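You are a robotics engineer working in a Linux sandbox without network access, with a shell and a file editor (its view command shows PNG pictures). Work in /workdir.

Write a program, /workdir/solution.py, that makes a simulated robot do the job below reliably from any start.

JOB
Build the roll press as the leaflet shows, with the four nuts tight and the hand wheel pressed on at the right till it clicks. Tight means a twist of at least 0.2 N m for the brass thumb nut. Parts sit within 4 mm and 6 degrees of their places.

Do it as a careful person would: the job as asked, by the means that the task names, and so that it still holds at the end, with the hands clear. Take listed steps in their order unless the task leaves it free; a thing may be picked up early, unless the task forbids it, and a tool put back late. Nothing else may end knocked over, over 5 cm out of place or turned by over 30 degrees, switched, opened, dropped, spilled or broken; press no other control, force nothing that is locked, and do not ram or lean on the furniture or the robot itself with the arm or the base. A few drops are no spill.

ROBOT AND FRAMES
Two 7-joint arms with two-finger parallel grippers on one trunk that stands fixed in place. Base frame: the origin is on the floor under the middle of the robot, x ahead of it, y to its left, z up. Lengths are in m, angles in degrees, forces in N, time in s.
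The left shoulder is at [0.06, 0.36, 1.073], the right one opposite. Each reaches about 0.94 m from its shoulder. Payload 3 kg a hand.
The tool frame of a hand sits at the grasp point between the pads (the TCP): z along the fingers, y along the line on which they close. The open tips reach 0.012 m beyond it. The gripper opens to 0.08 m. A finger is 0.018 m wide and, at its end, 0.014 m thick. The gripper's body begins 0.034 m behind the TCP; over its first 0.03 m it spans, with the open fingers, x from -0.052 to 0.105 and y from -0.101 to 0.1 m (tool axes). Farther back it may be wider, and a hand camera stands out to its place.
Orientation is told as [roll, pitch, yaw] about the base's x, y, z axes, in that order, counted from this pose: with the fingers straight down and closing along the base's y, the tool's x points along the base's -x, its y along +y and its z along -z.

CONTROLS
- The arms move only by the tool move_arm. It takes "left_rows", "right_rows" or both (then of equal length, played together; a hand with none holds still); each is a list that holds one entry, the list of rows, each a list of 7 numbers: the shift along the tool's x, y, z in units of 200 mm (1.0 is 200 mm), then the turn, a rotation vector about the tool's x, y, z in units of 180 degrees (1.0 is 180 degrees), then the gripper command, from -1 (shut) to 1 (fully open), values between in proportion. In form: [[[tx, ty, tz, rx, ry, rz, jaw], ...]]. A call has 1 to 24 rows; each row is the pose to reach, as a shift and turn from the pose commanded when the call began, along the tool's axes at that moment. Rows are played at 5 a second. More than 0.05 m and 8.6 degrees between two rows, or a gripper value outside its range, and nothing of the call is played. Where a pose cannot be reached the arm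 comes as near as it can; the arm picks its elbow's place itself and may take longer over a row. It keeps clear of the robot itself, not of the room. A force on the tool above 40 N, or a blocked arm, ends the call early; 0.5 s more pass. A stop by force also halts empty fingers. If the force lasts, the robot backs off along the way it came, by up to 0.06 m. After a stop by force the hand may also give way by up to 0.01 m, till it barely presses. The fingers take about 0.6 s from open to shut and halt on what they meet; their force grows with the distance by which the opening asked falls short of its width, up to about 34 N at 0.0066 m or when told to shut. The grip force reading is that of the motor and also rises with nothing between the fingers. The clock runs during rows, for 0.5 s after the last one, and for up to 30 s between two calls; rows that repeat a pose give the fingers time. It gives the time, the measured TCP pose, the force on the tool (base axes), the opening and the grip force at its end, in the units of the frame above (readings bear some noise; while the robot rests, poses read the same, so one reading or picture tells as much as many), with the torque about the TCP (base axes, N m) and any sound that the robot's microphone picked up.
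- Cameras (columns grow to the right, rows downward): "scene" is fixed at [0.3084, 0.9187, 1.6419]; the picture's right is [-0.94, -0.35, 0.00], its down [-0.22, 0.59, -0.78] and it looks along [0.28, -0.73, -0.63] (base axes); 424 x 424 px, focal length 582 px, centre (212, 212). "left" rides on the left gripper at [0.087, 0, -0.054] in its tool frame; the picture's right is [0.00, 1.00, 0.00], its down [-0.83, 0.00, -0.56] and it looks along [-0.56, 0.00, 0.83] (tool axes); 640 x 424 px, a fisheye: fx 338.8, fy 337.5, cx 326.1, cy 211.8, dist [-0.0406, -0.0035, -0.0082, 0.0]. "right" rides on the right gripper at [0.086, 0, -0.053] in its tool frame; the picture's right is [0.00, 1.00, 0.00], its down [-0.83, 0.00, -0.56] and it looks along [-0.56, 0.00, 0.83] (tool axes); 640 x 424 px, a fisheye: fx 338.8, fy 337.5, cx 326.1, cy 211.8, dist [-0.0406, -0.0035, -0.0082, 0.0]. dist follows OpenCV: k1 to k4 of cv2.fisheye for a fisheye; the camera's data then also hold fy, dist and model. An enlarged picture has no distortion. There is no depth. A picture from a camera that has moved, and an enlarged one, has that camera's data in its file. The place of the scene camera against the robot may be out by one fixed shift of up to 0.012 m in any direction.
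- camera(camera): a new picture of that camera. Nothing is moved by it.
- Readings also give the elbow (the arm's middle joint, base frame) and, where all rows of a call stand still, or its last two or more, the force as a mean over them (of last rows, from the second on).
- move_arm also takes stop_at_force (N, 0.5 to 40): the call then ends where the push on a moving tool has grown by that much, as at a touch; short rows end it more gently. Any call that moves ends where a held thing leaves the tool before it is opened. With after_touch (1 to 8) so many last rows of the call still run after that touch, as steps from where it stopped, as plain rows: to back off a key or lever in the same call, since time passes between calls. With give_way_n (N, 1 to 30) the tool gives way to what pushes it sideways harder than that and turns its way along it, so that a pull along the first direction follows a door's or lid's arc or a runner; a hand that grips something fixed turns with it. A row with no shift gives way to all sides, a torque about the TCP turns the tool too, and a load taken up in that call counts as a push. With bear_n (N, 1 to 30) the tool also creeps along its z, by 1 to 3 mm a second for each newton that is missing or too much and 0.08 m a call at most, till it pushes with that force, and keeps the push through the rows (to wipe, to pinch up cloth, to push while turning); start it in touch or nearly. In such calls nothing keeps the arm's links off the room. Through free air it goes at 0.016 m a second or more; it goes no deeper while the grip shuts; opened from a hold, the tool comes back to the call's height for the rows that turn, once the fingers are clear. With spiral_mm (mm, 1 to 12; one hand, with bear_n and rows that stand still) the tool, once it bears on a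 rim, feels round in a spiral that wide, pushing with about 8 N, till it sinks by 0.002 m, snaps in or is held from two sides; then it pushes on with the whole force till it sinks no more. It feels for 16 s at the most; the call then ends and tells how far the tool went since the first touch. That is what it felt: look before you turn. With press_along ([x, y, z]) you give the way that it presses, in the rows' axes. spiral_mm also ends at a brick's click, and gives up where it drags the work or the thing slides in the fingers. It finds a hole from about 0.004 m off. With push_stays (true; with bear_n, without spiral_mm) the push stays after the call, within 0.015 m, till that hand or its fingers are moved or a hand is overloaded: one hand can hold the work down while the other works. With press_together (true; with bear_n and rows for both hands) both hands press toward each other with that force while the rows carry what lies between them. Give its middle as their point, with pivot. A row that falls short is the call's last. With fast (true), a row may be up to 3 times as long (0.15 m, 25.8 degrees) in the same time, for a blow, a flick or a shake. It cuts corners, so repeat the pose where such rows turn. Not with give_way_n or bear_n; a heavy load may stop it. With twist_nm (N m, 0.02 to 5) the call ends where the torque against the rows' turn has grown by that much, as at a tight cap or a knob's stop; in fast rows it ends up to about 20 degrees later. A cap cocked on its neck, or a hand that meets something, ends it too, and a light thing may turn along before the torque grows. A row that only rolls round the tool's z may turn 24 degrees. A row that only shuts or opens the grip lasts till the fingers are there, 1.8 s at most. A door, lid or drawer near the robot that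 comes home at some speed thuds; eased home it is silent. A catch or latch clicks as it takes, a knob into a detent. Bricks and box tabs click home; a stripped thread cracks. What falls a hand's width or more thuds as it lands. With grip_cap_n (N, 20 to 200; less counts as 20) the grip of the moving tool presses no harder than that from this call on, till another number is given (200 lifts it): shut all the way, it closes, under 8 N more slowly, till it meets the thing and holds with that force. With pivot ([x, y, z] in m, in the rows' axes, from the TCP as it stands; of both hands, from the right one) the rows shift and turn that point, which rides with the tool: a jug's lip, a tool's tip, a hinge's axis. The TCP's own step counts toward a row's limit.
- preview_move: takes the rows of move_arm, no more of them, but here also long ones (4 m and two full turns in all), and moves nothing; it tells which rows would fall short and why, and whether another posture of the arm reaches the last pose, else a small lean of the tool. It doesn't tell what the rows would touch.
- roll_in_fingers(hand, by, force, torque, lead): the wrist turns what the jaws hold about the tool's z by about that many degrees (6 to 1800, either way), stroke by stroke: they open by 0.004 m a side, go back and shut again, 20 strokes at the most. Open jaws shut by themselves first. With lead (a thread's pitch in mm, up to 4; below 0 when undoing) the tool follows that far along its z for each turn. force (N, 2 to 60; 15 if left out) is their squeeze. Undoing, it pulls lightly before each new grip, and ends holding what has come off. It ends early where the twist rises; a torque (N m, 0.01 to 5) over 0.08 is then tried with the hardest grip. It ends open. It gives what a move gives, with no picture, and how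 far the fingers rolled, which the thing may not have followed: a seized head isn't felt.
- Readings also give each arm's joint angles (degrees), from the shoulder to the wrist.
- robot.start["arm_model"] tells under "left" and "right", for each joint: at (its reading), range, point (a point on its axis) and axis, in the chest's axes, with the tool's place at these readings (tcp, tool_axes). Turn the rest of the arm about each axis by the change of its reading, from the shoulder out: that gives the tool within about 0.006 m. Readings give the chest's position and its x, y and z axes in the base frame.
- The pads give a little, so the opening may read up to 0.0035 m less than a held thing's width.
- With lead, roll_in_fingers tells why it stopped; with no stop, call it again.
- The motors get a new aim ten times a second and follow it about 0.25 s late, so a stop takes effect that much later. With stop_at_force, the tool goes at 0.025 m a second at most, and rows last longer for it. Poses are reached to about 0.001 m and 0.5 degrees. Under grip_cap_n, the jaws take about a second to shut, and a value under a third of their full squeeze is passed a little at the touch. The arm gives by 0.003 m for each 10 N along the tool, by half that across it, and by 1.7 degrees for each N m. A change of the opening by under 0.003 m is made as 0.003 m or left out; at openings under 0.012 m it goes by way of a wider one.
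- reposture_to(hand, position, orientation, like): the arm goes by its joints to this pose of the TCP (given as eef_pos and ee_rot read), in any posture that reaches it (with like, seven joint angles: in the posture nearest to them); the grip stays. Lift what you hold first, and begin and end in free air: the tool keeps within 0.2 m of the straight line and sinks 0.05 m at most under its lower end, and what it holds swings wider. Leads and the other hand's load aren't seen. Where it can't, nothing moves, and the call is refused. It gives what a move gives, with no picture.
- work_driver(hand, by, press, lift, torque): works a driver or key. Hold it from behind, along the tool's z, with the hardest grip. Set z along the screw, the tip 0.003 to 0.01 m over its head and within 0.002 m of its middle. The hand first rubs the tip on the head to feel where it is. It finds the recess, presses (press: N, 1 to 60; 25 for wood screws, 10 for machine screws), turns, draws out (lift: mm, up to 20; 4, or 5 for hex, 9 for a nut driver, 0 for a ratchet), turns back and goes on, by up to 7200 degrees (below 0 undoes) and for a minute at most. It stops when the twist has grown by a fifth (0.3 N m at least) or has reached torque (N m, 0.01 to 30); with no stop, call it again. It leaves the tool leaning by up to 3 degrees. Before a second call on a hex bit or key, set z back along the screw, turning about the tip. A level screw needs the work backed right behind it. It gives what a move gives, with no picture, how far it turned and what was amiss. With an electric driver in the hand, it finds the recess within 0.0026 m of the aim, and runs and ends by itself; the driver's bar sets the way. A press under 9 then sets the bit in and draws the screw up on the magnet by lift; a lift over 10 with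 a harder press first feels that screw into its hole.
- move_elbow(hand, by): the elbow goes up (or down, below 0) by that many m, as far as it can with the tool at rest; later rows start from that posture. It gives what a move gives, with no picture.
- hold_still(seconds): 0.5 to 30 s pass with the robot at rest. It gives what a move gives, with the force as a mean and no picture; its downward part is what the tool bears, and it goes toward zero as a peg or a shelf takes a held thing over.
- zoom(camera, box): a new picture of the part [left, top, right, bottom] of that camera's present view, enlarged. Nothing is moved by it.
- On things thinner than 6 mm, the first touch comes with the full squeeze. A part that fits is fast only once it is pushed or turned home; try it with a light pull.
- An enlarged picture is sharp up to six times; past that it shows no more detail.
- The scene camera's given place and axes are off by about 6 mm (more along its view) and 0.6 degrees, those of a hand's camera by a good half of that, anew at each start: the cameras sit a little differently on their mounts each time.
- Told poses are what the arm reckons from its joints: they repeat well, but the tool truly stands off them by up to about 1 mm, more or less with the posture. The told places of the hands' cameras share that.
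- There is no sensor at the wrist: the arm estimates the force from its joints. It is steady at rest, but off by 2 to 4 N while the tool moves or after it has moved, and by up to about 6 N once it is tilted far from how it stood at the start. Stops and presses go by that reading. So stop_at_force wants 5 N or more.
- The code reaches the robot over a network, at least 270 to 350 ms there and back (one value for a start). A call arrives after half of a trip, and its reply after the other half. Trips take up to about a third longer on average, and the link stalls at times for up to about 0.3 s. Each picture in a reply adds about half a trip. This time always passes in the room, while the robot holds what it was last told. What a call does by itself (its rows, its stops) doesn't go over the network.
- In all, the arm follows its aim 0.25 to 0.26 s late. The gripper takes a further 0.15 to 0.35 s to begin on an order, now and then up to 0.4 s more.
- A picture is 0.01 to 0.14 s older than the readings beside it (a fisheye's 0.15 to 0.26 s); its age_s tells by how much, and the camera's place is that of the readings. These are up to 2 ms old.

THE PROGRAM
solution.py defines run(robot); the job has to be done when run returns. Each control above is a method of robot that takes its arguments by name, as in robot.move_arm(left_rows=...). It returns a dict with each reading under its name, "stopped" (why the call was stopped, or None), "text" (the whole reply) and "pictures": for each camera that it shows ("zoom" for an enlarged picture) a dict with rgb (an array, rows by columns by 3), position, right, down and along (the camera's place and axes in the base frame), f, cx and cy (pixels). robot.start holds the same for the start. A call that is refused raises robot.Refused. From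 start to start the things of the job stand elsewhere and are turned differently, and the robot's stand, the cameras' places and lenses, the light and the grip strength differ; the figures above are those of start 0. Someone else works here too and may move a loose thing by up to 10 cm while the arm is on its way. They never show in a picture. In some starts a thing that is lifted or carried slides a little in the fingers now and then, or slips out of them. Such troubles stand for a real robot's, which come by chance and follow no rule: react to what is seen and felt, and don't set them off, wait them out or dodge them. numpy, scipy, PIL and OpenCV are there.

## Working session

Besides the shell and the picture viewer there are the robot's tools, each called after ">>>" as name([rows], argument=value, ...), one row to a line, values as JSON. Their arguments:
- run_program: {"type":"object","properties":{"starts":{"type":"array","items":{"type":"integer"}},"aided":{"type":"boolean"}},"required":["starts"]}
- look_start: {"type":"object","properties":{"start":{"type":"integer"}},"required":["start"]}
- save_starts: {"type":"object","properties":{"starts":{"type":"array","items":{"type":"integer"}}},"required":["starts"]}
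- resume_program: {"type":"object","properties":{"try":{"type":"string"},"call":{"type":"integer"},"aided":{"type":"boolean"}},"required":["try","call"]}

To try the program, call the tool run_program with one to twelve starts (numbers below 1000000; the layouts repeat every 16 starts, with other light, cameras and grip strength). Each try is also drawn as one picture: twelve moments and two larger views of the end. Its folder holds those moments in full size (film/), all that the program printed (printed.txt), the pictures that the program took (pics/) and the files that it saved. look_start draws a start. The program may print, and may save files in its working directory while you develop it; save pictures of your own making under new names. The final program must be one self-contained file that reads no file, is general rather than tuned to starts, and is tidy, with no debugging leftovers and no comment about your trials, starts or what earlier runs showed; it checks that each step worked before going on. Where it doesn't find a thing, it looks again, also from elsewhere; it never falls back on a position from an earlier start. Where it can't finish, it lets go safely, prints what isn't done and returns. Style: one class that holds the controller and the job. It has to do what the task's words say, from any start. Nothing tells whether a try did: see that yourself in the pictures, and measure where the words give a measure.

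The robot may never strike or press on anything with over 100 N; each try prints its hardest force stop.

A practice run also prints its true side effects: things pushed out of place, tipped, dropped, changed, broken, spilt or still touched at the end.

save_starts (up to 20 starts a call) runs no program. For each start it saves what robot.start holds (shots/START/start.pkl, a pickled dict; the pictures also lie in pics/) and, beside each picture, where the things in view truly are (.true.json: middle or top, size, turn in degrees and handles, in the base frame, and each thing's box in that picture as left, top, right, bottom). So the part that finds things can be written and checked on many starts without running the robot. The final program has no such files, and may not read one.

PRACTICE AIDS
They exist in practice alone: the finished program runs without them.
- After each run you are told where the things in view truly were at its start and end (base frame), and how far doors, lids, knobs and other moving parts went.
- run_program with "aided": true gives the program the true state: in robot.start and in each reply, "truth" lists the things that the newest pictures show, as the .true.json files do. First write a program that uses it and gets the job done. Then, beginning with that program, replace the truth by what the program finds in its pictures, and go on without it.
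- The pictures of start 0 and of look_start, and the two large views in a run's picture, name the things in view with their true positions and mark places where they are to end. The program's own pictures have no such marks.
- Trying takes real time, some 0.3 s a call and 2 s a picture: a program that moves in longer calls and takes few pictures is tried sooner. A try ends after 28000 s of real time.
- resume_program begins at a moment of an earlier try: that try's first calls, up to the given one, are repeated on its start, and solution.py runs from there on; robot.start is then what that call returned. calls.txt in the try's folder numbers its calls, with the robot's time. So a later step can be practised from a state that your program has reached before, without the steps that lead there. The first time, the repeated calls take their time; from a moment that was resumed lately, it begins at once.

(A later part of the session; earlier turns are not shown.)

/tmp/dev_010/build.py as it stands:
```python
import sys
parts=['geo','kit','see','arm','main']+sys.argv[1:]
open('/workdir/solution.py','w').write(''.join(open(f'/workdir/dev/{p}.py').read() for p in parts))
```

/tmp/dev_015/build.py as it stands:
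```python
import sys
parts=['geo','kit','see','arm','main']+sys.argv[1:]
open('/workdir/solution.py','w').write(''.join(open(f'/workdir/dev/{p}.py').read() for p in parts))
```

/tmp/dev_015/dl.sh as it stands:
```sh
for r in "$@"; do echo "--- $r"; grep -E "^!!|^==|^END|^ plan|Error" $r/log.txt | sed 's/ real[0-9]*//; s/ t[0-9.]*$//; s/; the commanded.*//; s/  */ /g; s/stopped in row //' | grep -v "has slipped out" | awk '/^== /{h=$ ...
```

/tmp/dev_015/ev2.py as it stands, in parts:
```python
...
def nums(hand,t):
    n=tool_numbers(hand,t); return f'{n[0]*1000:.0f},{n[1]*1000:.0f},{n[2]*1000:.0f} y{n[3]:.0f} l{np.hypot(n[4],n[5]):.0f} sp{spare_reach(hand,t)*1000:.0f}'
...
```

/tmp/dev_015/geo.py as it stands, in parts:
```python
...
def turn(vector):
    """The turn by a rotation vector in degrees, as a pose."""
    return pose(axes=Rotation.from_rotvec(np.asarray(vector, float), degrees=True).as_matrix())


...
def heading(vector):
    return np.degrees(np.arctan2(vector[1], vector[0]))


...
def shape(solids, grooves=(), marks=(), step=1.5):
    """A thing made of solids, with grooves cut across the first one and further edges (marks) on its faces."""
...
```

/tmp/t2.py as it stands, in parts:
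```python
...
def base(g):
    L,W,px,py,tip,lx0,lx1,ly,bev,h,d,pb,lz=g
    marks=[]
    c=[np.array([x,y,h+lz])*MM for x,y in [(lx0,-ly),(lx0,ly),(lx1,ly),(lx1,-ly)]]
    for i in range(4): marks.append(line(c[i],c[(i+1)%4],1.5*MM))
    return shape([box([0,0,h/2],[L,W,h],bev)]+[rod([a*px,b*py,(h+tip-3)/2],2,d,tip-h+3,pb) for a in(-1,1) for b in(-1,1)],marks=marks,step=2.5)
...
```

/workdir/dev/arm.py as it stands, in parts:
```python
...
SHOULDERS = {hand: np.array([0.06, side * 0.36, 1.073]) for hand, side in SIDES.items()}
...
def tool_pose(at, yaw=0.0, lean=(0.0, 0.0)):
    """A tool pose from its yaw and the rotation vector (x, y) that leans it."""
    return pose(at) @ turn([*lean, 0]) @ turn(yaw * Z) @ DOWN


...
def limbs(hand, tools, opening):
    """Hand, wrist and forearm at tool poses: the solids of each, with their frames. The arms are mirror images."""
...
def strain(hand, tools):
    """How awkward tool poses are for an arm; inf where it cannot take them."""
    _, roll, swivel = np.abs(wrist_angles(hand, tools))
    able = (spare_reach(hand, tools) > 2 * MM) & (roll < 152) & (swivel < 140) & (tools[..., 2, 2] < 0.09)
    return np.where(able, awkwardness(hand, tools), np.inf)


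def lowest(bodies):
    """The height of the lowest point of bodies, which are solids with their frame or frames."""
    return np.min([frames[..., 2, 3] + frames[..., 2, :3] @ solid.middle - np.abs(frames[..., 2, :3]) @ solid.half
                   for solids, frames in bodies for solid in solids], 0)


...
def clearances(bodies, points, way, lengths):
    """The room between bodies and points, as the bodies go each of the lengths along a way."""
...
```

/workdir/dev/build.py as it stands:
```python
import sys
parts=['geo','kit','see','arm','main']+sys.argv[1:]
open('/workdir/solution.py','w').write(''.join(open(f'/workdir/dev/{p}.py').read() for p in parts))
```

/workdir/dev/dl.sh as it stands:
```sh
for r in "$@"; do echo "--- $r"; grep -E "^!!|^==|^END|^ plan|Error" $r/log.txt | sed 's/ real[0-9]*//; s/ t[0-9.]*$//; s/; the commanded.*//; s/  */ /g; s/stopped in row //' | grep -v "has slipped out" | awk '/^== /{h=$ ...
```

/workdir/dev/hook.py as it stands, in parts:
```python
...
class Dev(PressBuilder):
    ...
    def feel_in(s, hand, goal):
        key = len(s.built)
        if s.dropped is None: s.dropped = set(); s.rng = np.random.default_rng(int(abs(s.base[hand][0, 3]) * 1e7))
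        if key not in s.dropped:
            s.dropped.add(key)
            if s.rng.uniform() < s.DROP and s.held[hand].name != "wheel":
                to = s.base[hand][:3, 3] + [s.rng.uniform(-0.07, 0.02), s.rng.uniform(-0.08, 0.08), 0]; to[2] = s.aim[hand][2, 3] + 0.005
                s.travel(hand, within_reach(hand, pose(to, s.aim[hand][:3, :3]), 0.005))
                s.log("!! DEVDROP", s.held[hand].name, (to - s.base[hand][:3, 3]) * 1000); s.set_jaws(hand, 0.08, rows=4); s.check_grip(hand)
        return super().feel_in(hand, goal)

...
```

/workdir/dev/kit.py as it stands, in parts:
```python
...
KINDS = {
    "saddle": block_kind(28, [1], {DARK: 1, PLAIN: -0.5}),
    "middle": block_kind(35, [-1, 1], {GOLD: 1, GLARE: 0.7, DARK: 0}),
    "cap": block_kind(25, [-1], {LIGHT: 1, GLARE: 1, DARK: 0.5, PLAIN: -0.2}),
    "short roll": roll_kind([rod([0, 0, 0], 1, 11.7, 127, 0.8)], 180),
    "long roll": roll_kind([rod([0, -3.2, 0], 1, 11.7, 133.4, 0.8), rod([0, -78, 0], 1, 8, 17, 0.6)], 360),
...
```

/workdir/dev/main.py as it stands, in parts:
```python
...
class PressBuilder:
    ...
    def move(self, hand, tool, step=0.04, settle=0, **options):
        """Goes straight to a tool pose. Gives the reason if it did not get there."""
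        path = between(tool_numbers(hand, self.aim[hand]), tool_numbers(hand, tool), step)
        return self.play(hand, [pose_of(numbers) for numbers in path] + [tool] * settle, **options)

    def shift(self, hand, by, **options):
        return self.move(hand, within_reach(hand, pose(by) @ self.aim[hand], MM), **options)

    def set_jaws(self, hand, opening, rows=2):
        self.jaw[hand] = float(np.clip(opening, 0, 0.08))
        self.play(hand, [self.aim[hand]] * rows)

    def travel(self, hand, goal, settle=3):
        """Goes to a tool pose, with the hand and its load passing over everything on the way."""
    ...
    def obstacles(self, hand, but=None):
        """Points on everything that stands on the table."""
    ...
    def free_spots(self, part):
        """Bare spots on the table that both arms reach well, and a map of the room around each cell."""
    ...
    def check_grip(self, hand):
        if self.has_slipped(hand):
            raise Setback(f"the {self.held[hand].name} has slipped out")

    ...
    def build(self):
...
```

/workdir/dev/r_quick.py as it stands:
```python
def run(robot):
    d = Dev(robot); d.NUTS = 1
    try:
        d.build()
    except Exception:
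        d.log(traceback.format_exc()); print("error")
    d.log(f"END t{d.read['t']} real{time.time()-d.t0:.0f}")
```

```bash
cd /workdir; grep -h "passed its limit" runs/015_*/log.txt | cut -c1-60,150-330 | head; echo; grep -ho "stopped in row [0-9]* ([a-z]* hand): [a-z ]*" runs/015_*/log.txt | sed 's/row [0-9]* ([a-z]* hand)//' | sort | uniq -c
cat > dev/r_tip.py <<'EOF'


class Tip(Dev):
    NUTS = 0
    ODDS = {"saddle": 0.5, "middle": 0.6, "cap": 0.5, "spring": 0.2, "nut": 0.35, "wheel": 0.7}
    tipped = None

    def put_on(s, move):
        hand, name, key = move.hand, move.part.name, len(s.built)
        if s.tipped is None: s.tipped = set(); s.rng = np.random.default_rng(int(abs(s.base[hand][0, 3]) * 1e7))
        if key not in s.tipped:
            s.tipped.add(key)
            if s.rng.uniform() < s.ODDS.get(name, 0):
                spots = s.free_spots(None)[0]
                for _ in range(300):
                    spot = spots[s.rng.integers(3)]
                    flat = tool_pose(spot, heading(spot - SHOULDERS[hand]) + s.rng.uniform(-120, 120))
                    block = name in ("saddle", "middle", "cap") and s.rng.uniform() < 0.8
                    tool = flat @ turn(s.rng.choice([-1, 1]) * s.rng.uniform(48, 62) * X if block else s.rng.choice([-1, 1]) * s.rng.uniform(60, 90) * Y)
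                    bodies = limbs(hand, tool, 0.08) + [(KINDS[name].shape.solids, tool @ s.held[hand].pose)]
                    tool[2, 3] += s.table + 0.012 - lowest(bodies) + (s.rng.uniform(0, 0.05) if name == "nut" else 0)
                    if tool[2, 3] < s.table + 0.095 and strain(hand, tool) < 50 and clearances(limbs(hand, tool, 0.08), s.obstacles(hand), Z, np.linspace(0, 0.05, 3)).min() > 0.01:
                        s.travel(hand, tool)
                        s.log("!! DEVDROP", name, nums(hand, tool)); s.set_jaws(hand, 0.08, rows=4)
                        s.shift(hand, 0.06 * Z); s.check_grip(hand)
                        break
        return super().put_on(move)


def run(robot):
    d = Tip(robot)
    try:
        d.build()
    except Exception:
        d.log(traceback.format_exc()); print("error")
    d.log(f"END t{d.read['t']} real{time.time()-d.t0:.0f}")
EOF
python3 dev/build.py; python3 dev/lint.py | grep -v "unused local"; OMP_NUM_THREADS=1 timeout 500 python3 dev/ev2.py 60 runs/015_start3[2-5]
```

```text
  #199 t571.7 l travel<shortfall 798.5 59.4 931.2 0 -89 -1 eopped in row 2 (left hand): the force on the tool passed its limit at 42 N (the readings are from after the  
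!! setback: stopped in row 2 (left hand): the force on the ts now the measured one
  #200 t573.1 l travel<look_over 794.6 57.6 942.9 0 -89 -0 epped in row 3 (left hand): the force on the tool passed its limit at 46 N (the readings are from after the  
!! setback: stopped in row 3 (left hand): the force on the ts now the measured one
  #201 t575.0 l travel<look_over 792.4 57.7 944.6 1 -88 -0 epped in row 2 (left hand): the force on the tool passed its limit at 44 N (the readings are from after the  
!! setback: stopped in row 2 (left hand): the force on the ts now the measured one
  #202 t576.9 l travel<look_over 789.7 57.6 945.1 1 -87 -0 epped in row 2 (left hand): the force on the tool passed its limit at 46 N (the readings are from after the  
!! setback: stopped in row 2 (left hand): the force on the ts now the measured one
  #203 t578.3 l travel<look_over 786.5 55.8 955.2 1 -87 -0 ed in row 3 (left hand): the force on the tool passed its limit at 47 N (the readings are from after the  {'heard': 'thud'}
!! setback: stopped in row 3 (left hand): the force on the ts now the measured one

     11 stopped in : it sank and bears again
     80 stopped in : the force on the tool changed by as much as was asked
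     12 stopped in : the force on the tool passed its limit at 
     12 stopped in : the held thing left the tool
unused globals ['PressBuilder']
Record unused methods []
Station unused methods []
Setback unused methods []
PressBuilder unused methods ['build']
 unknown self. set()
long lines []
runs/015_start32
  middl l c115 w20 887,108,767 y-50 l36 sp11 -> TABLE 664,58,767 y-120 l36 sp101
  slowest 36.3s
runs/015_start33
  saddl l c61 w20 658,58,760 y-103 l25 sp100 -> press 780,48,910 y-180 l25 sp95
  cap l c175 w20 870,176,765 y-1 l18 sp3 -> TABLE 661,-51,765 y-30 l8 sp97
  slowest 31.3s
runs/015_start34
  short r c71 w34 905,-346,769 y98 l16 sp4 -> press 779,-100,813 y90 l0 sp41
  middl l c67 w20 612,368,767 y-63 l40 sp165 -> press 780,-153,917 y-180 l40 sp16
  slowest 1.7s
runs/015_start35
  short r c128 w34 904,-243,769 y-82 l18 sp2 -> press 779,-9,814 y90 l6 sp23
  cap l c111 w20 890,132,760 y-44 l30 sp7 -> press 780,-53,910 y-0 l30 sp58
  slowest 6.7s
```

```bash
cd /workdir; grep -c "passed its limit" runs/015_*/log.txt | tr '\n' ' '; python3 dev/build.py hook r_tip; python3 -c "import ast;ast.parse(open('solution.py').read())"
```

```text
runs/015_start32/log.txt:0 runs/015_start33/log.txt:0 runs/015_start34/log.txt:0 runs/015_start35/log.txt:0 runs/015_start36/log.txt:0 runs/015_start37/log.txt:0 runs/015_start38/log.txt:10 runs/015_start39/log.txt:2 runs/015_start42/log.txt:0 runs/015_start43/log.txt:0 runs/015_start45/log.txt:0 runs/015_start46/log.txt:0 
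```

>>> run_program(starts=[48,49,50,52,54,57,58,61], aided=true)

```text
start 48: the program ran to its end; ended at 1577 s after 605 calls; force stops 0; side effects: none; picture: runs/016_start48/film.png
truly, at the start (base frame, m): black saddle block middle [0.58, -0.038, 0.754], turned -174.0 degrees; black saddle block middle [0.789, 0.351, 0.754], turned 97.0 degrees; bronze middle block middle [0.886, 0.109, 0.757], turned -166.0 degrees; bronze middle block middle [0.657, 0.246, 0.757], turned -48.0 degrees; silver cap block middle [0.751, 0.082, 0.752], turned -76.0 degrees; silver cap block middle [0.652, -0.013, 0.752], turned -101.0 degrees; short steel roll middle [0.892, -0.384, 0.763], turned -179.0 degrees; long drive roll middle [0.826, -0.396, 0.763], turned -179.0 degrees; red die spring middle [0.701, -0.257, 0.752], turned -123.0 degrees; red die spring middle [0.748, -0.549, 0.752], turned -86.0 degrees; red die spring middle [0.627, -0.429, 0.752], turned -12.0 degrees; red die spring middle [0.618, -0.199, 0.752], turned -87.0 degrees; brass thumb nut middle [0.623, -0.251, 0.748], turned -16.0 degrees; brass thumb nut middle [0.687, -0.385, 0.748], turned 25.0 degrees; brass thumb nut middle [0.584, -0.335, 0.748], turned 56.0 degrees; brass thumb nut middle [0.66, -0.487, 0.748], turned 118.0 degrees
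truly, at the end (base frame, m): black saddle block middle [0.78, -0.152, 0.794], turned 90.0 degrees; black saddle block middle [0.78, -0.048, 0.794], turned -90.0 degrees; bronze middle block middle [0.78, -0.152, 0.825], turned 89.0 degrees; bronze middle block middle [0.78, -0.048, 0.825], turned 90.0 degrees; silver cap block middle [0.78, -0.048, 0.855], turned 90.0 degrees; silver cap block middle [0.78, -0.152, 0.855], turned -91.0 degrees; short steel roll middle [0.78, -0.1, 0.807], turned 180.0 degrees; long drive roll middle [0.78, -0.109, 0.842], turned -1.0 degrees; red die spring middle [0.753, -0.152, 0.88], turned -125.0 degrees; red die spring middle [0.807, -0.152, 0.88], turned 2.0 degrees; red die spring middle [0.808, -0.048, 0.88], turned 112.0 degrees; red die spring middle [0.754, -0.048, 0.88], turned -96.0 degrees; brass thumb nut middle [0.753, -0.048, 0.908], turned 0.0 degrees; brass thumb nut middle [0.807, -0.152, 0.908], turned 141.0 degrees; brass thumb nut middle [0.807, -0.048, 0.908], turned -166.0 degrees; brass thumb nut middle [0.753, -0.152, 0.908], turned 142.0 degrees

start 49: the program ran to its end; ended at 1265 s after 490 calls; force stops 0; side effects: none; picture: runs/016_start49/film.png
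truly, at the start (base frame, m): black saddle block middle [0.657, 0.058, 0.754], turned 167.0 degrees; black saddle block middle [0.65, 0.5, 0.754], turned 49.0 degrees; bronze middle block middle [0.748, 0.279, 0.757], turned 119.0 degrees; bronze middle block middle [0.627, 0.379, 0.757], turned -148.0 degrees; silver cap block middle [0.731, 0.405, 0.752], turned 87.0 degrees; silver cap block middle [0.902, 0.164, 0.752], turned 69.0 degrees; short steel roll middle [0.769, -0.199, 0.763], turned 170.0 degrees; long drive roll middle [0.702, -0.199, 0.763], turned 170.0 degrees; red die spring middle [0.648, -0.02, 0.752], turned -121.0 degrees; red die spring middle [0.746, -0.419, 0.752], turned 42.0 degrees; red die spring middle [0.787, -0.323, 0.752], turned 75.0 degrees; red die spring middle [0.751, -0.083, 0.752], turned -92.0 degrees; brass thumb nut middle [0.843, -0.073, 0.748], turned -93.0 degrees; brass thumb nut middle [0.596, -0.04, 0.748], turned -110.0 degrees; brass thumb nut middle [0.591, -0.139, 0.748], turned -148.0 degrees; brass thumb nut middle [0.588, -0.339, 0.748], turned -72.0 degrees
truly, at the end (base frame, m): black saddle block middle [0.78, 0.048, 0.794], turned 90.0 degrees; black saddle block middle [0.78, 0.152, 0.794], turned 90.0 degrees; bronze middle block middle [0.781, 0.049, 0.825], turned 90.0 degrees; bronze middle block middle [0.78, 0.152, 0.825], turned -90.0 degrees; silver cap block middle [0.78, 0.152, 0.855], turned 90.0 degrees; silver cap block middle [0.781, 0.048, 0.855], turned 90.0 degrees; short steel roll middle [0.78, 0.099, 0.807], turned 0.0 degrees; long drive roll middle [0.78, 0.091, 0.842], turned 1.0 degrees; red die spring middle [0.753, 0.152, 0.88], turned -159.0 degrees; red die spring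 middle [0.808, 0.048, 0.88], turned 148.0 degrees; red die spring middle [0.753, 0.048, 0.88], turned 105.0 degrees; red die spring middle [0.807, 0.152, 0.88], turned 157.0 degrees; brass thumb nut middle [0.807, 0.048, 0.908], turned -169.0 degrees; brass thumb nut middle [0.807, 0.152, 0.908], turned 148.0 degrees; brass thumb nut middle [0.753, 0.152, 0.908], turned -134.0 degrees; brass thumb nut middle [0.753, 0.048, 0.908], turned 93.0 degrees

start 50: the program ran to its end; ended at 1014 s after 413 calls; force stops 0; side effects: none; picture: runs/016_start50/film.png
truly, at the start (base frame, m): black saddle block middle [0.727, 0.06, 0.754], turned 154.0 degrees; black saddle block middle [0.759, 0.258, 0.754], turned 1.0 degrees; bronze middle block middle [0.707, 0.29, 0.757], turned -180.0 degrees; bronze middle block middle [0.612, 0.368, 0.757], turned 27.0 degrees; silver cap block middle [0.659, -0.06, 0.752], turned 20.0 degrees; silver cap block middle [0.839, 0.202, 0.752], turned -169.0 degrees; short steel roll middle [0.908, -0.346, 0.763], turned -173.0 degrees; long drive roll middle [0.844, -0.364, 0.763], turned -173.0 degrees; red die spring middle [0.699, -0.595, 0.752], turned 161.0 degrees; red die spring middle [0.611, -0.452, 0.752], turned -141.0 degrees; red die spring middle [0.661, 0.007, 0.752], turned -18.0 degrees; red die spring middle [0.698, -0.224, 0.752], turned 168.0 degrees; brass thumb nut middle [0.655, -0.293, 0.748], turned -151.0 degrees; brass thumb nut middle [0.601, -0.245, 0.748], turned -154.0 degrees; brass thumb nut middle [0.741, -0.425, 0.748], turned 15.0 degrees; brass thumb nut middle [0.631, -0.402, 0.748], turned 82.0 degrees
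truly, at the end (base frame, m): black saddle block middle [0.78, -0.152, 0.794], turned 90.0 degrees; black saddle block middle [0.78, -0.048, 0.794], turned -90.0 degrees; bronze middle block middle [0.781, -0.152, 0.825], turned 91.0 degrees; bronze middle block middle [0.78, -0.048, 0.825], turned -90.0 degrees; silver cap block middle [0.78, -0.048, 0.855], turned 90.0 degrees; silver cap block middle [0.781, -0.152, 0.855], turned 91.0 degrees; short steel roll middle [0.78, -0.1, 0.807], turned 180.0 degrees; long drive roll middle [0.78, -0.109, 0.842], turned -180.0 degrees; red die spring middle [0.807, -0.048, 0.88], turned -23.0 degrees; red die spring middle [0.753, -0.048, 0.88], turned -36.0 degrees; red die spring middle [0.754, -0.152, 0.88], turned 172.0 degrees; brass thumb nut middle [0.753, -0.152, 0.908], turned -151.0 degrees; brass thumb nut middle [0.807, -0.048, 0.908], turned 123.0 degrees; brass thumb nut middle [0.807, -0.152, 0.908], turned 124.0 degrees; brass thumb nut middle [0.753, -0.048, 0.908], turned -166.0 degrees; black hand wheel middle [0.781, -0.184, 0.842], turned -180.0 degrees

start 52: the program ran to its end; ended at 988 s after 412 calls; force stops 0; side effects: none; picture: runs/016_start52/film.png
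truly, at the start (base frame, m): black saddle block middle [0.657, 0.308, 0.754], turned 44.0 degrees; black saddle block middle [0.859, 0.047, 0.754], turned 79.0 degrees; bronze middle block middle [0.612, -0.149, 0.757], turned -120.0 degrees; bronze middle block middle [0.891, 0.335, 0.757], turned -90.0 degrees; silver cap block middle [0.584, 0.325, 0.752], turned -18.0 degrees; silver cap block middle [0.763, 0.16, 0.752], turned -100.0 degrees; short steel roll middle [0.869, -0.409, 0.763], turned 173.0 degrees; long drive roll middle [0.802, -0.412, 0.763], turned 173.0 degrees; red die spring middle [0.628, -0.024, 0.752], turned 78.0 degrees; red die spring middle [0.762, -0.238, 0.752], turned -65.0 degrees; red die spring middle [0.716, -0.265, 0.752], turned 140.0 degrees; red die spring middle [0.682, -0.156, 0.752], turned 9.0 degrees; brass thumb nut middle [0.8, -0.306, 0.748], turned -84.0 degrees; brass thumb nut middle [0.605, -0.302, 0.748], turned 7.0 degrees; brass thumb nut middle [0.609, -0.382, 0.748], turned 169.0 degrees; brass thumb nut middle [0.708, -0.408, 0.748], turned -5.0 degrees
truly, at the end (base frame, m): black saddle block middle [0.779, -0.048, 0.794], turned -90.0 degrees; black saddle block middle [0.78, -0.152, 0.794], turned -90.0 degrees; bronze middle block middle [0.78, -0.152, 0.825], turned 90.0 degrees; bronze middle block middle [0.779, -0.048, 0.825], turned -90.0 degrees; silver cap block middle [0.779, -0.048, 0.855], turned 90.0 degrees; silver cap block middle [0.78, -0.152, 0.855], turned 90.0 degrees; short steel roll middle [0.78, -0.1, 0.807], turned -180.0 degrees; long drive roll middle [0.78, -0.109, 0.842], turned -180.0 degrees; red die spring middle [0.753, -0.048, 0.88], turned 94.0 degrees;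 red die spring middle [0.807, -0.048, 0.88], turned -111.0 degrees; red die spring middle [0.753, -0.152, 0.88], turned 140.0 degrees; red die spring middle [0.807, -0.152, 0.88], turned 70.0 degrees; brass thumb nut middle [0.807, -0.048, 0.908], turned 106.0 degrees; brass thumb nut middle [0.753, -0.152, 0.908], turned 50.0 degrees; brass thumb nut middle [0.753, -0.048, 0.908], turned -118.0 degrees; brass thumb nut middle [0.807, -0.152, 0.908], turned 19.0 degrees

start 54: the program ran to its end; ended at 1819 s after 700 calls; force stops 0; side effects: none; picture: runs/016_start54/film.png
truly, at the start (base frame, m): black saddle block middle [0.818, 0.195, 0.754], turned -43.0 degrees; black saddle block middle [0.891, 0.154, 0.754], turned 13.0 degrees; bronze middle block middle [0.745, 0.504, 0.757], turned -123.0 degrees; bronze middle block middle [0.839, 0.292, 0.757], turned 142.0 degrees; silver cap block middle [0.607, 0.375, 0.752], turned 147.0 degrees; silver cap block middle [0.754, 0.311, 0.752], turned -144.0 degrees; short steel roll middle [0.857, -0.299, 0.763], turned -174.0 degrees; long drive roll middle [0.793, -0.318, 0.763], turned -174.0 degrees; red die spring middle [0.718, -0.431, 0.752], turned -57.0 degrees; red die spring middle [0.678, -0.094, 0.752], turned -41.0 degrees; red die spring middle [0.814, -0.119, 0.752], turned -87.0 degrees; red die spring middle [0.584, -0.034, 0.752], turned 67.0 degrees; brass thumb nut middle [0.629, -0.156, 0.748], turned 130.0 degrees; brass thumb nut middle [0.657, -0.329, 0.748], turned 127.0 degrees; brass thumb nut middle [0.707, -0.221, 0.748], turned 98.0 degrees; brass thumb nut middle [0.604, -0.4, 0.748], turned 45.0 degrees
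truly, at the end (base frame, m): black saddle block middle [0.78, 0.052, 0.794], turned -90.0 degrees; black saddle block middle [0.78, -0.052, 0.794], turned -90.0 degrees; bronze middle block middle [0.779, -0.052, 0.825], turned -90.0 degrees; bronze middle block middle [0.78, 0.052, 0.825], turned 90.0 degrees; silver cap block middle [0.779, -0.052, 0.855], turned -90.0 degrees; silver cap block middle [0.78, 0.052, 0.855], turned 90.0 degrees; short steel roll middle [0.78, 0.0, 0.807], turned 180.0 degrees; long drive roll middle [0.78, -0.009, 0.842], turned 0.0 degrees; red die spring middle [0.806, -0.052, 0.88], turned 103.0 degrees; red die spring middle [0.753, -0.052, 0.88], turned 14.0 degrees; red die spring middle [0.807, 0.051, 0.88], turned -129.0 degrees; red die spring middle [0.753, 0.052, 0.88], turned 67.0 degrees; brass thumb nut middle [0.753, 0.052, 0.908], turned 129.0 degrees; brass thumb nut middle [0.807, -0.052, 0.908], turned 67.0 degrees; brass thumb nut middle [0.753, -0.052, 0.908], turned 127.0 degrees; brass thumb nut middle [0.807, 0.052, 0.908], turned -37.0 degrees

start 57: the program ran to its end; ended at 1068 s after 371 calls; force stops 0; side effects: none; picture: runs/016_start57/film.png
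truly, at the start (base frame, m): black saddle block middle [0.763, 0.184, 0.754], turned -95.0 degrees; black saddle block middle [0.641, 0.235, 0.754], turned -80.0 degrees; bronze middle block middle [0.709, 0.313, 0.757], turned -104.0 degrees; bronze middle block middle [0.805, 0.376, 0.757], turned 51.0 degrees; silver cap block middle [0.677, 0.449, 0.752], turned -109.0 degrees; silver cap block middle [0.869, 0.163, 0.752], turned 42.0 degrees; short steel roll middle [0.804, -0.25, 0.763], turned 169.0 degrees; long drive roll middle [0.737, -0.248, 0.763], turned 168.0 degrees; red die spring middle [0.742, -0.376, 0.752], turned -169.0 degrees; red die spring middle [0.607, -0.084, 0.752], turned -77.0 degrees; red die spring middle [0.593, -0.149, 0.752], turned 73.0 degrees; red die spring middle [0.603, -0.009, 0.752], turned 93.0 degrees; brass thumb nut middle [0.684, 0.018, 0.748], turned -75.0 degrees; brass thumb nut middle [0.647, -0.231, 0.748], turned -55.0 degrees; brass thumb nut middle [0.647, -0.311, 0.748], turned -110.0 degrees; brass thumb nut middle [0.65, -0.417, 0.748], turned -87.0 degrees
truly, at the end (base frame, m): black saddle block middle [0.78, 0.052, 0.794], turned -90.0 degrees; black saddle block middle [0.78, -0.051, 0.794], turned -90.0 degrees; bronze middle block middle [0.781, -0.052, 0.825], turned 90.0 degrees; bronze middle block middle [0.78, 0.052, 0.825], turned 90.0 degrees; silver cap block middle [0.78, 0.052, 0.855], turned -90.0 degrees; silver cap block middle [0.78, -0.052, 0.855], turned 90.0 degrees; short steel roll middle [0.78, 0.0, 0.807], turned 180.0 degrees; long drive roll middle [0.78, -0.009, 0.842], turned 0.0 degrees; red die spring middle [0.754, -0.052, 0.88], turned -93.0 degrees; red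 die spring middle [0.808, -0.051, 0.88], turned 90.0 degrees; red die spring middle [0.807, 0.052, 0.88], turned 119.0 degrees; red die spring middle [0.753, 0.051, 0.88], turned 92.0 degrees; brass thumb nut middle [0.753, 0.052, 0.908], turned -135.0 degrees; brass thumb nut middle [0.753, -0.052, 0.908], turned 3.0 degrees; brass thumb nut middle [0.807, 0.052, 0.908], turned -142.0 degrees; brass thumb nut middle [0.807, -0.052, 0.908], turned -132.0 degrees

start 58: the program ran to its end; ended at 1204 s after 467 calls; force stops 0; side effects: none; picture: runs/016_start58/film.png
truly, at the start (base frame, m): black saddle block middle [0.676, 0.324, 0.754], turned -102.0 degrees; black saddle block middle [0.895, 0.262, 0.754], turned -168.0 degrees; bronze middle block middle [0.94, 0.368, 0.757], turned 64.0 degrees; bronze middle block middle [0.799, 0.384, 0.757], turned 19.0 degrees; silver cap block middle [0.732, 0.232, 0.752], turned -150.0 degrees; silver cap block middle [0.848, 0.18, 0.752], turned -116.0 degrees; short steel roll middle [0.808, -0.288, 0.763], turned 172.0 degrees; long drive roll middle [0.742, -0.289, 0.763], turned 172.0 degrees; red die spring middle [0.676, -0.059, 0.752], turned 22.0 degrees; red die spring middle [0.615, -0.153, 0.752], turned -180.0 degrees; red die spring middle [0.634, 0.019, 0.752], turned 30.0 degrees; red die spring middle [0.664, -0.454, 0.752], turned 162.0 degrees; brass thumb nut middle [0.579, -0.063, 0.748], turned -28.0 degrees; brass thumb nut middle [0.605, -0.254, 0.748], turned -41.0 degrees; brass thumb nut middle [0.615, -0.361, 0.748], turned 95.0 degrees; brass thumb nut middle [0.594, -0.434, 0.748], turned 153.0 degrees
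truly, at the end (base frame, m): black saddle block middle [0.78, -0.052, 0.794], turned 90.0 degrees; black saddle block middle [0.78, 0.051, 0.794], turned 90.0 degrees; bronze middle block middle [0.78, 0.052, 0.825], turned 90.0 degrees; bronze middle block middle [0.78, -0.052, 0.825], turned -90.0 degrees; silver cap block middle [0.78, 0.052, 0.855], turned 90.0 degrees; silver cap block middle [0.78, -0.052, 0.855], turned -90.0 degrees; short steel roll middle [0.78, 0.0, 0.807], turned 0.0 degrees; long drive roll middle [0.78, -0.009, 0.842], turned 0.0 degrees; red die spring middle [0.753, -0.052, 0.88], turned 67.0 degrees; red die spring middle [0.753, 0.052, 0.88], turned -165.0 degrees; red die spring middle [0.807, -0.052, 0.88], turned -32.0 degrees; red die spring middle [0.807, 0.052, 0.88], turned 133.0 degrees; brass thumb nut middle [0.753, -0.052, 0.908], turned -58.0 degrees; brass thumb nut middle [0.753, 0.052, 0.908], turned 49.0 degrees; brass thumb nut middle [0.807, -0.052, 0.908], turned 18.0 degrees; brass thumb nut middle [0.807, 0.052, 0.908], turned 122.0 degrees

start 61: the program ran to its end; ended at 2646 s after 912 calls; force stops 0; side effects: none; picture: runs/016_start61/film.png
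truly, at the start (base frame, m): black saddle block middle [0.694, 0.277, 0.754], turned 156.0 degrees; black saddle block middle [0.83, 0.253, 0.754], turned 114.0 degrees; bronze middle block middle [0.616, 0.277, 0.757], turned -166.0 degrees; bronze middle block middle [0.749, 0.205, 0.757], turned 4.0 degrees; silver cap block middle [0.649, 0.464, 0.752], turned 131.0 degrees; silver cap block middle [0.818, 0.432, 0.752], turned 135.0 degrees; short steel roll middle [0.906, -0.259, 0.763], turned -166.0 degrees; long drive roll middle [0.844, -0.285, 0.763], turned -166.0 degrees; red die spring middle [0.626, -0.09, 0.752], turned 110.0 degrees; red die spring middle [0.635, -0.204, 0.752], turned 97.0 degrees; red die spring middle [0.66, -0.025, 0.752], turned 9.0 degrees; red die spring middle [0.58, -0.138, 0.752], turned 166.0 degrees; brass thumb nut middle [0.615, 0.01, 0.748], turned 89.0 degrees; brass thumb nut middle [0.737, -0.23, 0.748], turned -136.0 degrees; brass thumb nut middle [0.63, -0.37, 0.748], turned 37.0 degrees; brass thumb nut middle [0.658, -0.306, 0.748], turned 179.0 degrees
truly, at the end (base frame, m): black saddle block middle [0.78, 0.052, 0.794], turned -90.0 degrees; black saddle block middle [0.78, -0.052, 0.794], turned 90.0 degrees; bronze middle block middle [0.78, -0.052, 0.825], turned 90.0 degrees; bronze middle block middle [0.78, 0.052, 0.825], turned 90.0 degrees; silver cap block middle [0.78, 0.052, 0.855], turned -90.0 degrees; silver cap block middle [0.78, -0.051, 0.855], turned 90.0 degrees; short steel roll middle [0.78, -0.001, 0.807], turned 180.0 degrees; long drive roll middle [0.78, -0.009, 0.842], turned 180.0 degrees; red die spring middle [0.806, -0.052, 0.88], turned -79.0 degrees; red die spring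 middle [0.753, -0.051, 0.88], turned -146.0 degrees; red die spring middle [0.807, 0.052, 0.88], turned -147.0 degrees; brass thumb nut middle [0.753, -0.052, 0.908], turned -1.0 degrees; brass thumb nut middle [0.753, 0.052, 0.908], turned 72.0 degrees; brass thumb nut middle [0.807, -0.052, 0.908], turned -146.0 degrees; brass thumb nut middle [0.807, 0.052, 0.908], turned 89.0 degrees; black hand wheel middle [0.779, -0.084, 0.842], turned 180.0 degrees
```

```bash
cd /workdir; bash dev/dl.sh runs/016_start{48,49,50,52}
```

```text
--- runs/016_start48
== saddle #36  plan[1.5s] saddle right c29 w20 pick 581.2 -36.9 760.5 96 0 -0 -> press 780.9 -149.7 910.8 0 0 -0
!! setback: 5 (right hand): the held thing left the tool
== middle #122 !! DEVDROP middle 630.0 -56.0 815.3 50 -35 -41
== cap #210 !! DEVDROP cap 640.0 -118.0 821.3 -96 -6 -58
!! about[11s] cap [635.79 -97.01 747.89] tip 90 s0.79 [([0.634, -0.1, 0.75], 90), ([0.78, -0.152, 0.855], 0)]
 plan[24.3s] cap left c146 w76 pick 637.4 -97.1 756.8 -3 1 10 -> press 779.8 -38.7 904.3 -90 -80 0
== nut #352 !! DEVDROP nut 640.0 8.0 822.7 143 -49 -65
!! about[7s] nut [614.62 225.05 752.01] tip 93 s0.73 []
 plan[8.1s] nut right c104 w26 pick 608.1 227.3 758.5 163 -11 -32 -> press 808.1 -156.6 915.3 90 60 0
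== nut #486 !! DEVDROP nut 640.0 30.0 833.9 141 -49 -60
== wheel #542 !! DEVDROP wheel 714.0 54.0 823.9 140 -56 -67
== wheel #562  plan[10.5s] wheel right c82 w51 pick 647.8 75.5 766.1 150 10 17 -> press 781.0 -192.7 843.3 90 20 0
END
--- runs/016_start49
== saddle #54 !! DEVDROP saddle 626.0 36.0 804.9 6 -48 -5
== middle #110 !! DEVDROP middle 664.0 112.0 823.3 -57 33 -51
== cap #173 !! DEVDROP cap 636.0 48.0 820.6 18 -55 -18
== spring #227 !! DEVDROP spring 640.0 88.0 822.4 -65 -55 -25
== spring #254 !! DEVDROP spring 670.0 -22.0 781.1 -117 61 -32
!! about[8s] spring [674.67 55.42 746.52] tip 90 s0.77 [([0.619, 0.124, 0.748], 90), ([0.753, 0.048, 0.88], 0), ([0.674, 0.055, 0.748], 90)]
 plan[97.6s] spring right c147 w18 pick 674.7 55.4 753.6 -18 -0 -0 -> TABLE 628.0 18.0 755.5 90 0 0
== spring #312 !! DEVDROP spring 686.0 -36.0 829.7 64 59 -29
!! about[8s] spring [711.48 4.66 751.81] tip 0 s0.92 [([0.711, 0.005, 0.752], 0), ([0.807, 0.048, 0.88], 0), ([0.753, 0.048, 0.88], 0), ([0.628, 0.016, 0.748], 90)]
 plan[1.3s] spring left c20 w18 pick 711.5 4.7 757.3 31 8 -13 -> press 752.9 152.6 907.1 -45 -11 -11
== nut #371 !! DEVDROP nut 676.0 -28.0 794.9 -135 44 -43
== nut #430 !! DEVDROP nut 640.0 -62.0 797.5 -58 54 34
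!! about[9s] nut [ 676.04 -122.66 747.78] tip 0 s0.82 [([0.676, -0.122, 0.748], 4), ([0.753, 0.048, 0.908], 0)]
 plan[0.2s] nut left c20 w26 pick 676.0 -122.7 757.3 -57 -8 -6 -> press 807.1 48.6 916.6 -45 -7 -7
== wheel #472  plan[0.2s] wheel right c44 w51 pick 657.8 191.3 764.6 45 11 -11 -> press 780.7 5.0 842.6 -78 75 -5
END
--- runs/016_start50
!! setback: the base does not look as it should
== cap #152 !! DEVDROP cap 640.0 -154.0 814.9 -62 25 -48
== cap #182 !! DEVDROP cap 640.0 -152.0 793.9 126 -65 -47
== nut #273 !! DEVDROP nut 640.0 -122.0 788.0 123 -61 -40
== nut #316 !! DEVDROP nut 640.0 -30.0 783.8 128 -51 -40
== nut #343 !! DEVDROP nut 640.0 -120.0 823.8 107 -65 -20
== wheel #394  plan[0.3s] wheel right c43 w51 pick 624.8 139.0 765.3 75 0 -0 -> press 779.4 -194.1 843.5 45 90 0
END
--- runs/016_start52
== middle #96 !! DEVDROP middle 654.0 -238.0 811.1 30 -45 -26
== nut #270 !! DEVDROP nut 786.0 50.0 802.0 145 -39 -56
== wheel #345 !! DEVDROP wheel 640.0 -154.0 784.0 -99 70 -11
!! about[9s] wheel [633.77 -99.87 757.56] tip 52 s0.86 []
 plan[0.2s] wheel right c31 w51 pick 631.5 -93.2 763.1 106 -10 -6 -> press 780.1 -195.9 842.8 -90 50 0
== wheel #374 !! setback: 4 (right hand): the held thing left the tool
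!! about[8s] wheel [631.68 -89.64 757.42] tip 49 s0.87 []
 plan[0.2s] wheel right c41 w51 pick 622.9 -87.2 765.3 -5 -12 -7 -> press 780.1 -198.9 842.8 90 50 0
== wheel #396 END
```

```bash
cd /workdir; bash dev/dl.sh runs/016_start{54,57,58,61}
```

```text
--- runs/016_start54
== saddle #35  plan[1.0s] saddle left c30 w20 pick 817.5 197.2 759.9 -134 0 -0 -> press 779.8 53.1 908.9 -0 0 -0
!! setback: 7 (left hand): the held thing left the tool
== middle #114  plan[0.8s] middle left c18 w20 pick 744.2 505.3 766.9 -34 0 -0 -> press 779.8 53.1 915.9 -180 0 -0
!! setback: 2 (left hand): the held thing left the tool
!! about[10s] middle [736.25 487.53 747.61] tip 90 s0.80 [([0.737, 0.487, 0.75], 90)]
 plan[17.1s] middle left c143 w76 pick 736.2 487.5 756.6 -115 -0 0 -> press 779.8 62.1 906.4 90 -90 0
== middle #136 !! DEVDROP middle 740.0 152.0 822.1 15 -57 -15
!! setback: the middle has slid too far in the fingers
== middle #177 !! DEVDROP middle 636.0 116.0 819.6 48 -39 -42
== cap #245 !! DEVDROP cap 668.0 196.0 812.0 16 -50 -15
== cap #277 !! DEVDROP cap 752.0 -154.0 823.7 -95 -6 -60
== spring #307  plan[1.0s] spring right c3 w18 pick 679.2 -93.6 757.9 0 0 -0 -> press 753.9 -51.4 908.9 75 0 -0
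!! setback: 2 (right hand): the held thing left the tool
== nut #445 !! DEVDROP nut 704.0 -142.0 828.2 -64 73 36
== nut #475  plan[8.1s] nut left c94 w26 pick 671.8 128.2 756.6 -29 -0 -0 -> press 806.9 57.0 909.4 -90 -90 0
!! setback: the nut does not go on
== wheel #593 !! DEVDROP wheel 654.0 -56.0 782.5 139 -45 -53
!! about[9s] wheel [675.59 -56.26 758.39] tip 52 s0.84 []
 plan[8.7s] wheel right c93 w51 pick 671.8 -47.7 765.9 103 -12 -15 -> press 781.0 -97.3 843.3 -90 55 -0
== wheel #620 !! setback: 1 (right hand): the force on the tool changed by as much as was asked
!! about[10s] wheel [675.62 -56.19 758.09] tip 51 s0.87 []
 plan[12.5s] wheel right c122 w51 pick 672.8 -49.8 763.7 103 -42 -20 -> press 781.0 -94.3 843.3 -62 86 -4
== wheel #640 !! setback: 1 (right hand): the force on the tool changed by as much as was asked
!! about[10s] wheel [675.62 -56.2 758.34] tip 51 s0.89 []
 plan[106.3s] wheel right c117 w51 pick 672.8 -49.7 764.1 140 1 -1 -> TABLE 632.1 -131.5 765.5 150 -20 -34
== wheel #660  plan[12.0s] wheel left c88 w51 pick 626.8 -129.7 765.4 -50 -8 -6 -> press 779.4 -94.0 841.2 -264 12 -59
END
--- runs/016_start57
== saddle #53 !! DEVDROP saddle 668.0 -120.0 824.4 -9 -59 9
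== wheel #356  plan[0.5s] wheel right c42 w51 pick 657.4 101.6 766.3 30 0 -0 -> press 781.0 -94.4 843.3 45 90 0
END
--- runs/016_start58
== saddle #35 !! DEVDROP saddle 640.0 172.0 817.3 -64 25 -50
== middle #122 !! DEVDROP middle 662.0 -118.0 809.0 -88 2 -50
== middle #151 !! DEVDROP middle 628.0 -42.0 806.3 35 -40 -28
== cap #237 !! DEVDROP cap 640.0 170.0 818.0 -0 -56 0
== cap #266 !! DEVDROP cap 758.0 150.0 809.1 14 -49 -12
== nut #351 !! DEVDROP nut 640.0 -4.0 815.0 -152 29 -55
== wheel #423 !! DEVDROP wheel 640.0 -68.0 792.7 142 -48 -62
!! about[9s] wheel [ 681.41 -113.55 758.06] tip 50 s0.82 []
 plan[0.9s] wheel right c71 w51 pick 685.6 -121.7 765.8 -77 44 23 -> press 779.6 -98.5 843.0 45 90 0
== wheel #449 END
--- runs/016_start61
== saddle #49 !! DEVDROP saddle 740.0 -152.0 811.0 44 -37 -36
== middle #105 !! DEVDROP middle 672.0 46.0 826.0 30 -53 -30
== middle #118  plan[99.2s] middle right c153 w76 pick 690.1 67.5 755.6 -9 0 -0 -> press 780.6 -58.5 908.5 -90 90 -0
!! setback: 1 (right hand): the force on the tool changed by as much as was asked
== middle #129  plan[0.6s] middle left c58 w20 pick 655.8 241.3 778.6 -150 27 -48 -> press 780.0 -52.9 917.3 -0 -0 -35
!! setback: left hand out of reach, approached as far as the arm can
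== cap #174 !! DEVDROP cap 772.0 152.0 824.9 -102 -60 13
== spring #220 !! DEVDROP spring 684.0 -136.0 833.9 95 67 6
!! about[9s] spring [ 651.47 -277.25 748.19] tip 90 s0.74 [([0.651, -0.276, 0.748], 90), ([0.635, -0.204, 0.752], 0), ([0.66, -0.025, 0.752], 0), ([0.58, -0.138, 0.752], 0)]
 plan[6.9s] spring right c111 w18 pick 651.5 -277.2 755.2 65 -0 0 -> press 746.9 52.3 903.5 165 -23 -87
== spring #265 !! DEVDROP spring 644.0 -100.0 803.2 132 -66 -59
!! about[8s] spring [ 655.09 -120.79 747.93] tip 90 s0.77 [([0.753, 0.051, 0.88], 180), ([0.635, -0.204, 0.752], 0), ([0.654, -0.119, 0.748], 90), ([0.58, -0.138, 0.752], 0)]
 plan[6.0s] spring left c99 w18 pick 655.1 -120.8 754.9 -28 -0 0 -> press 746.1 -54.7 902.8 -165 23 -87
== nut #355 !! DEVDROP nut 660.0 68.0 803.3 123 -51 -33
!! about[8s] nut [662.82 63.44 751.55] tip 90 s0.82 [([0.753, -0.052, 0.908], 0), ([0.663, 0.064, 0.753], 90)]
 plan[8.4s] nut left c96 w26 pick 661.4 65.5 755.6 -57 -0 0 -> press 751.9 55.0 910.8 105 -87 -23
== wheel #429 !! DEVDROP wheel 640.0 -68.0 779.2 -90 60 1
!! about[9s] wheel [639.58 -66.72 769.05] tip 128 s0.70 []
 plan[11.4s] wheel left c118 w51 pick 639.0 -56.0 768.1 91 -38 -7 -> press 774.8 -95.9 845.8 -90 -0 -60
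== wheel #455 !! setback: the wheel has slid too far in the fingers
== wheel #502  plan[0.2s] wheel right c42 w51 pick 649.3 -218.8 765.6 105 -34 -9 -> press 780.5 -96.5 843.5 90 55 -0
!! setback: the wheel is never where it was seen
== wheel #713 !! about[8s] wheel [ 648.88 -217.28 758.08] tip 49 s0.95 []
 plan[11.0s] wheel left c117 w51 pick 649.1 -210.5 764.0 86 -59 2 -> TABLE 662.0 116.0 765.6 0 0 10
 plan[0.4s] wheel right c43 w51 pick 662.4 115.6 765.6 90 0 -0 -> press 780.5 -96.5 843.5 45 90 -0
END
```

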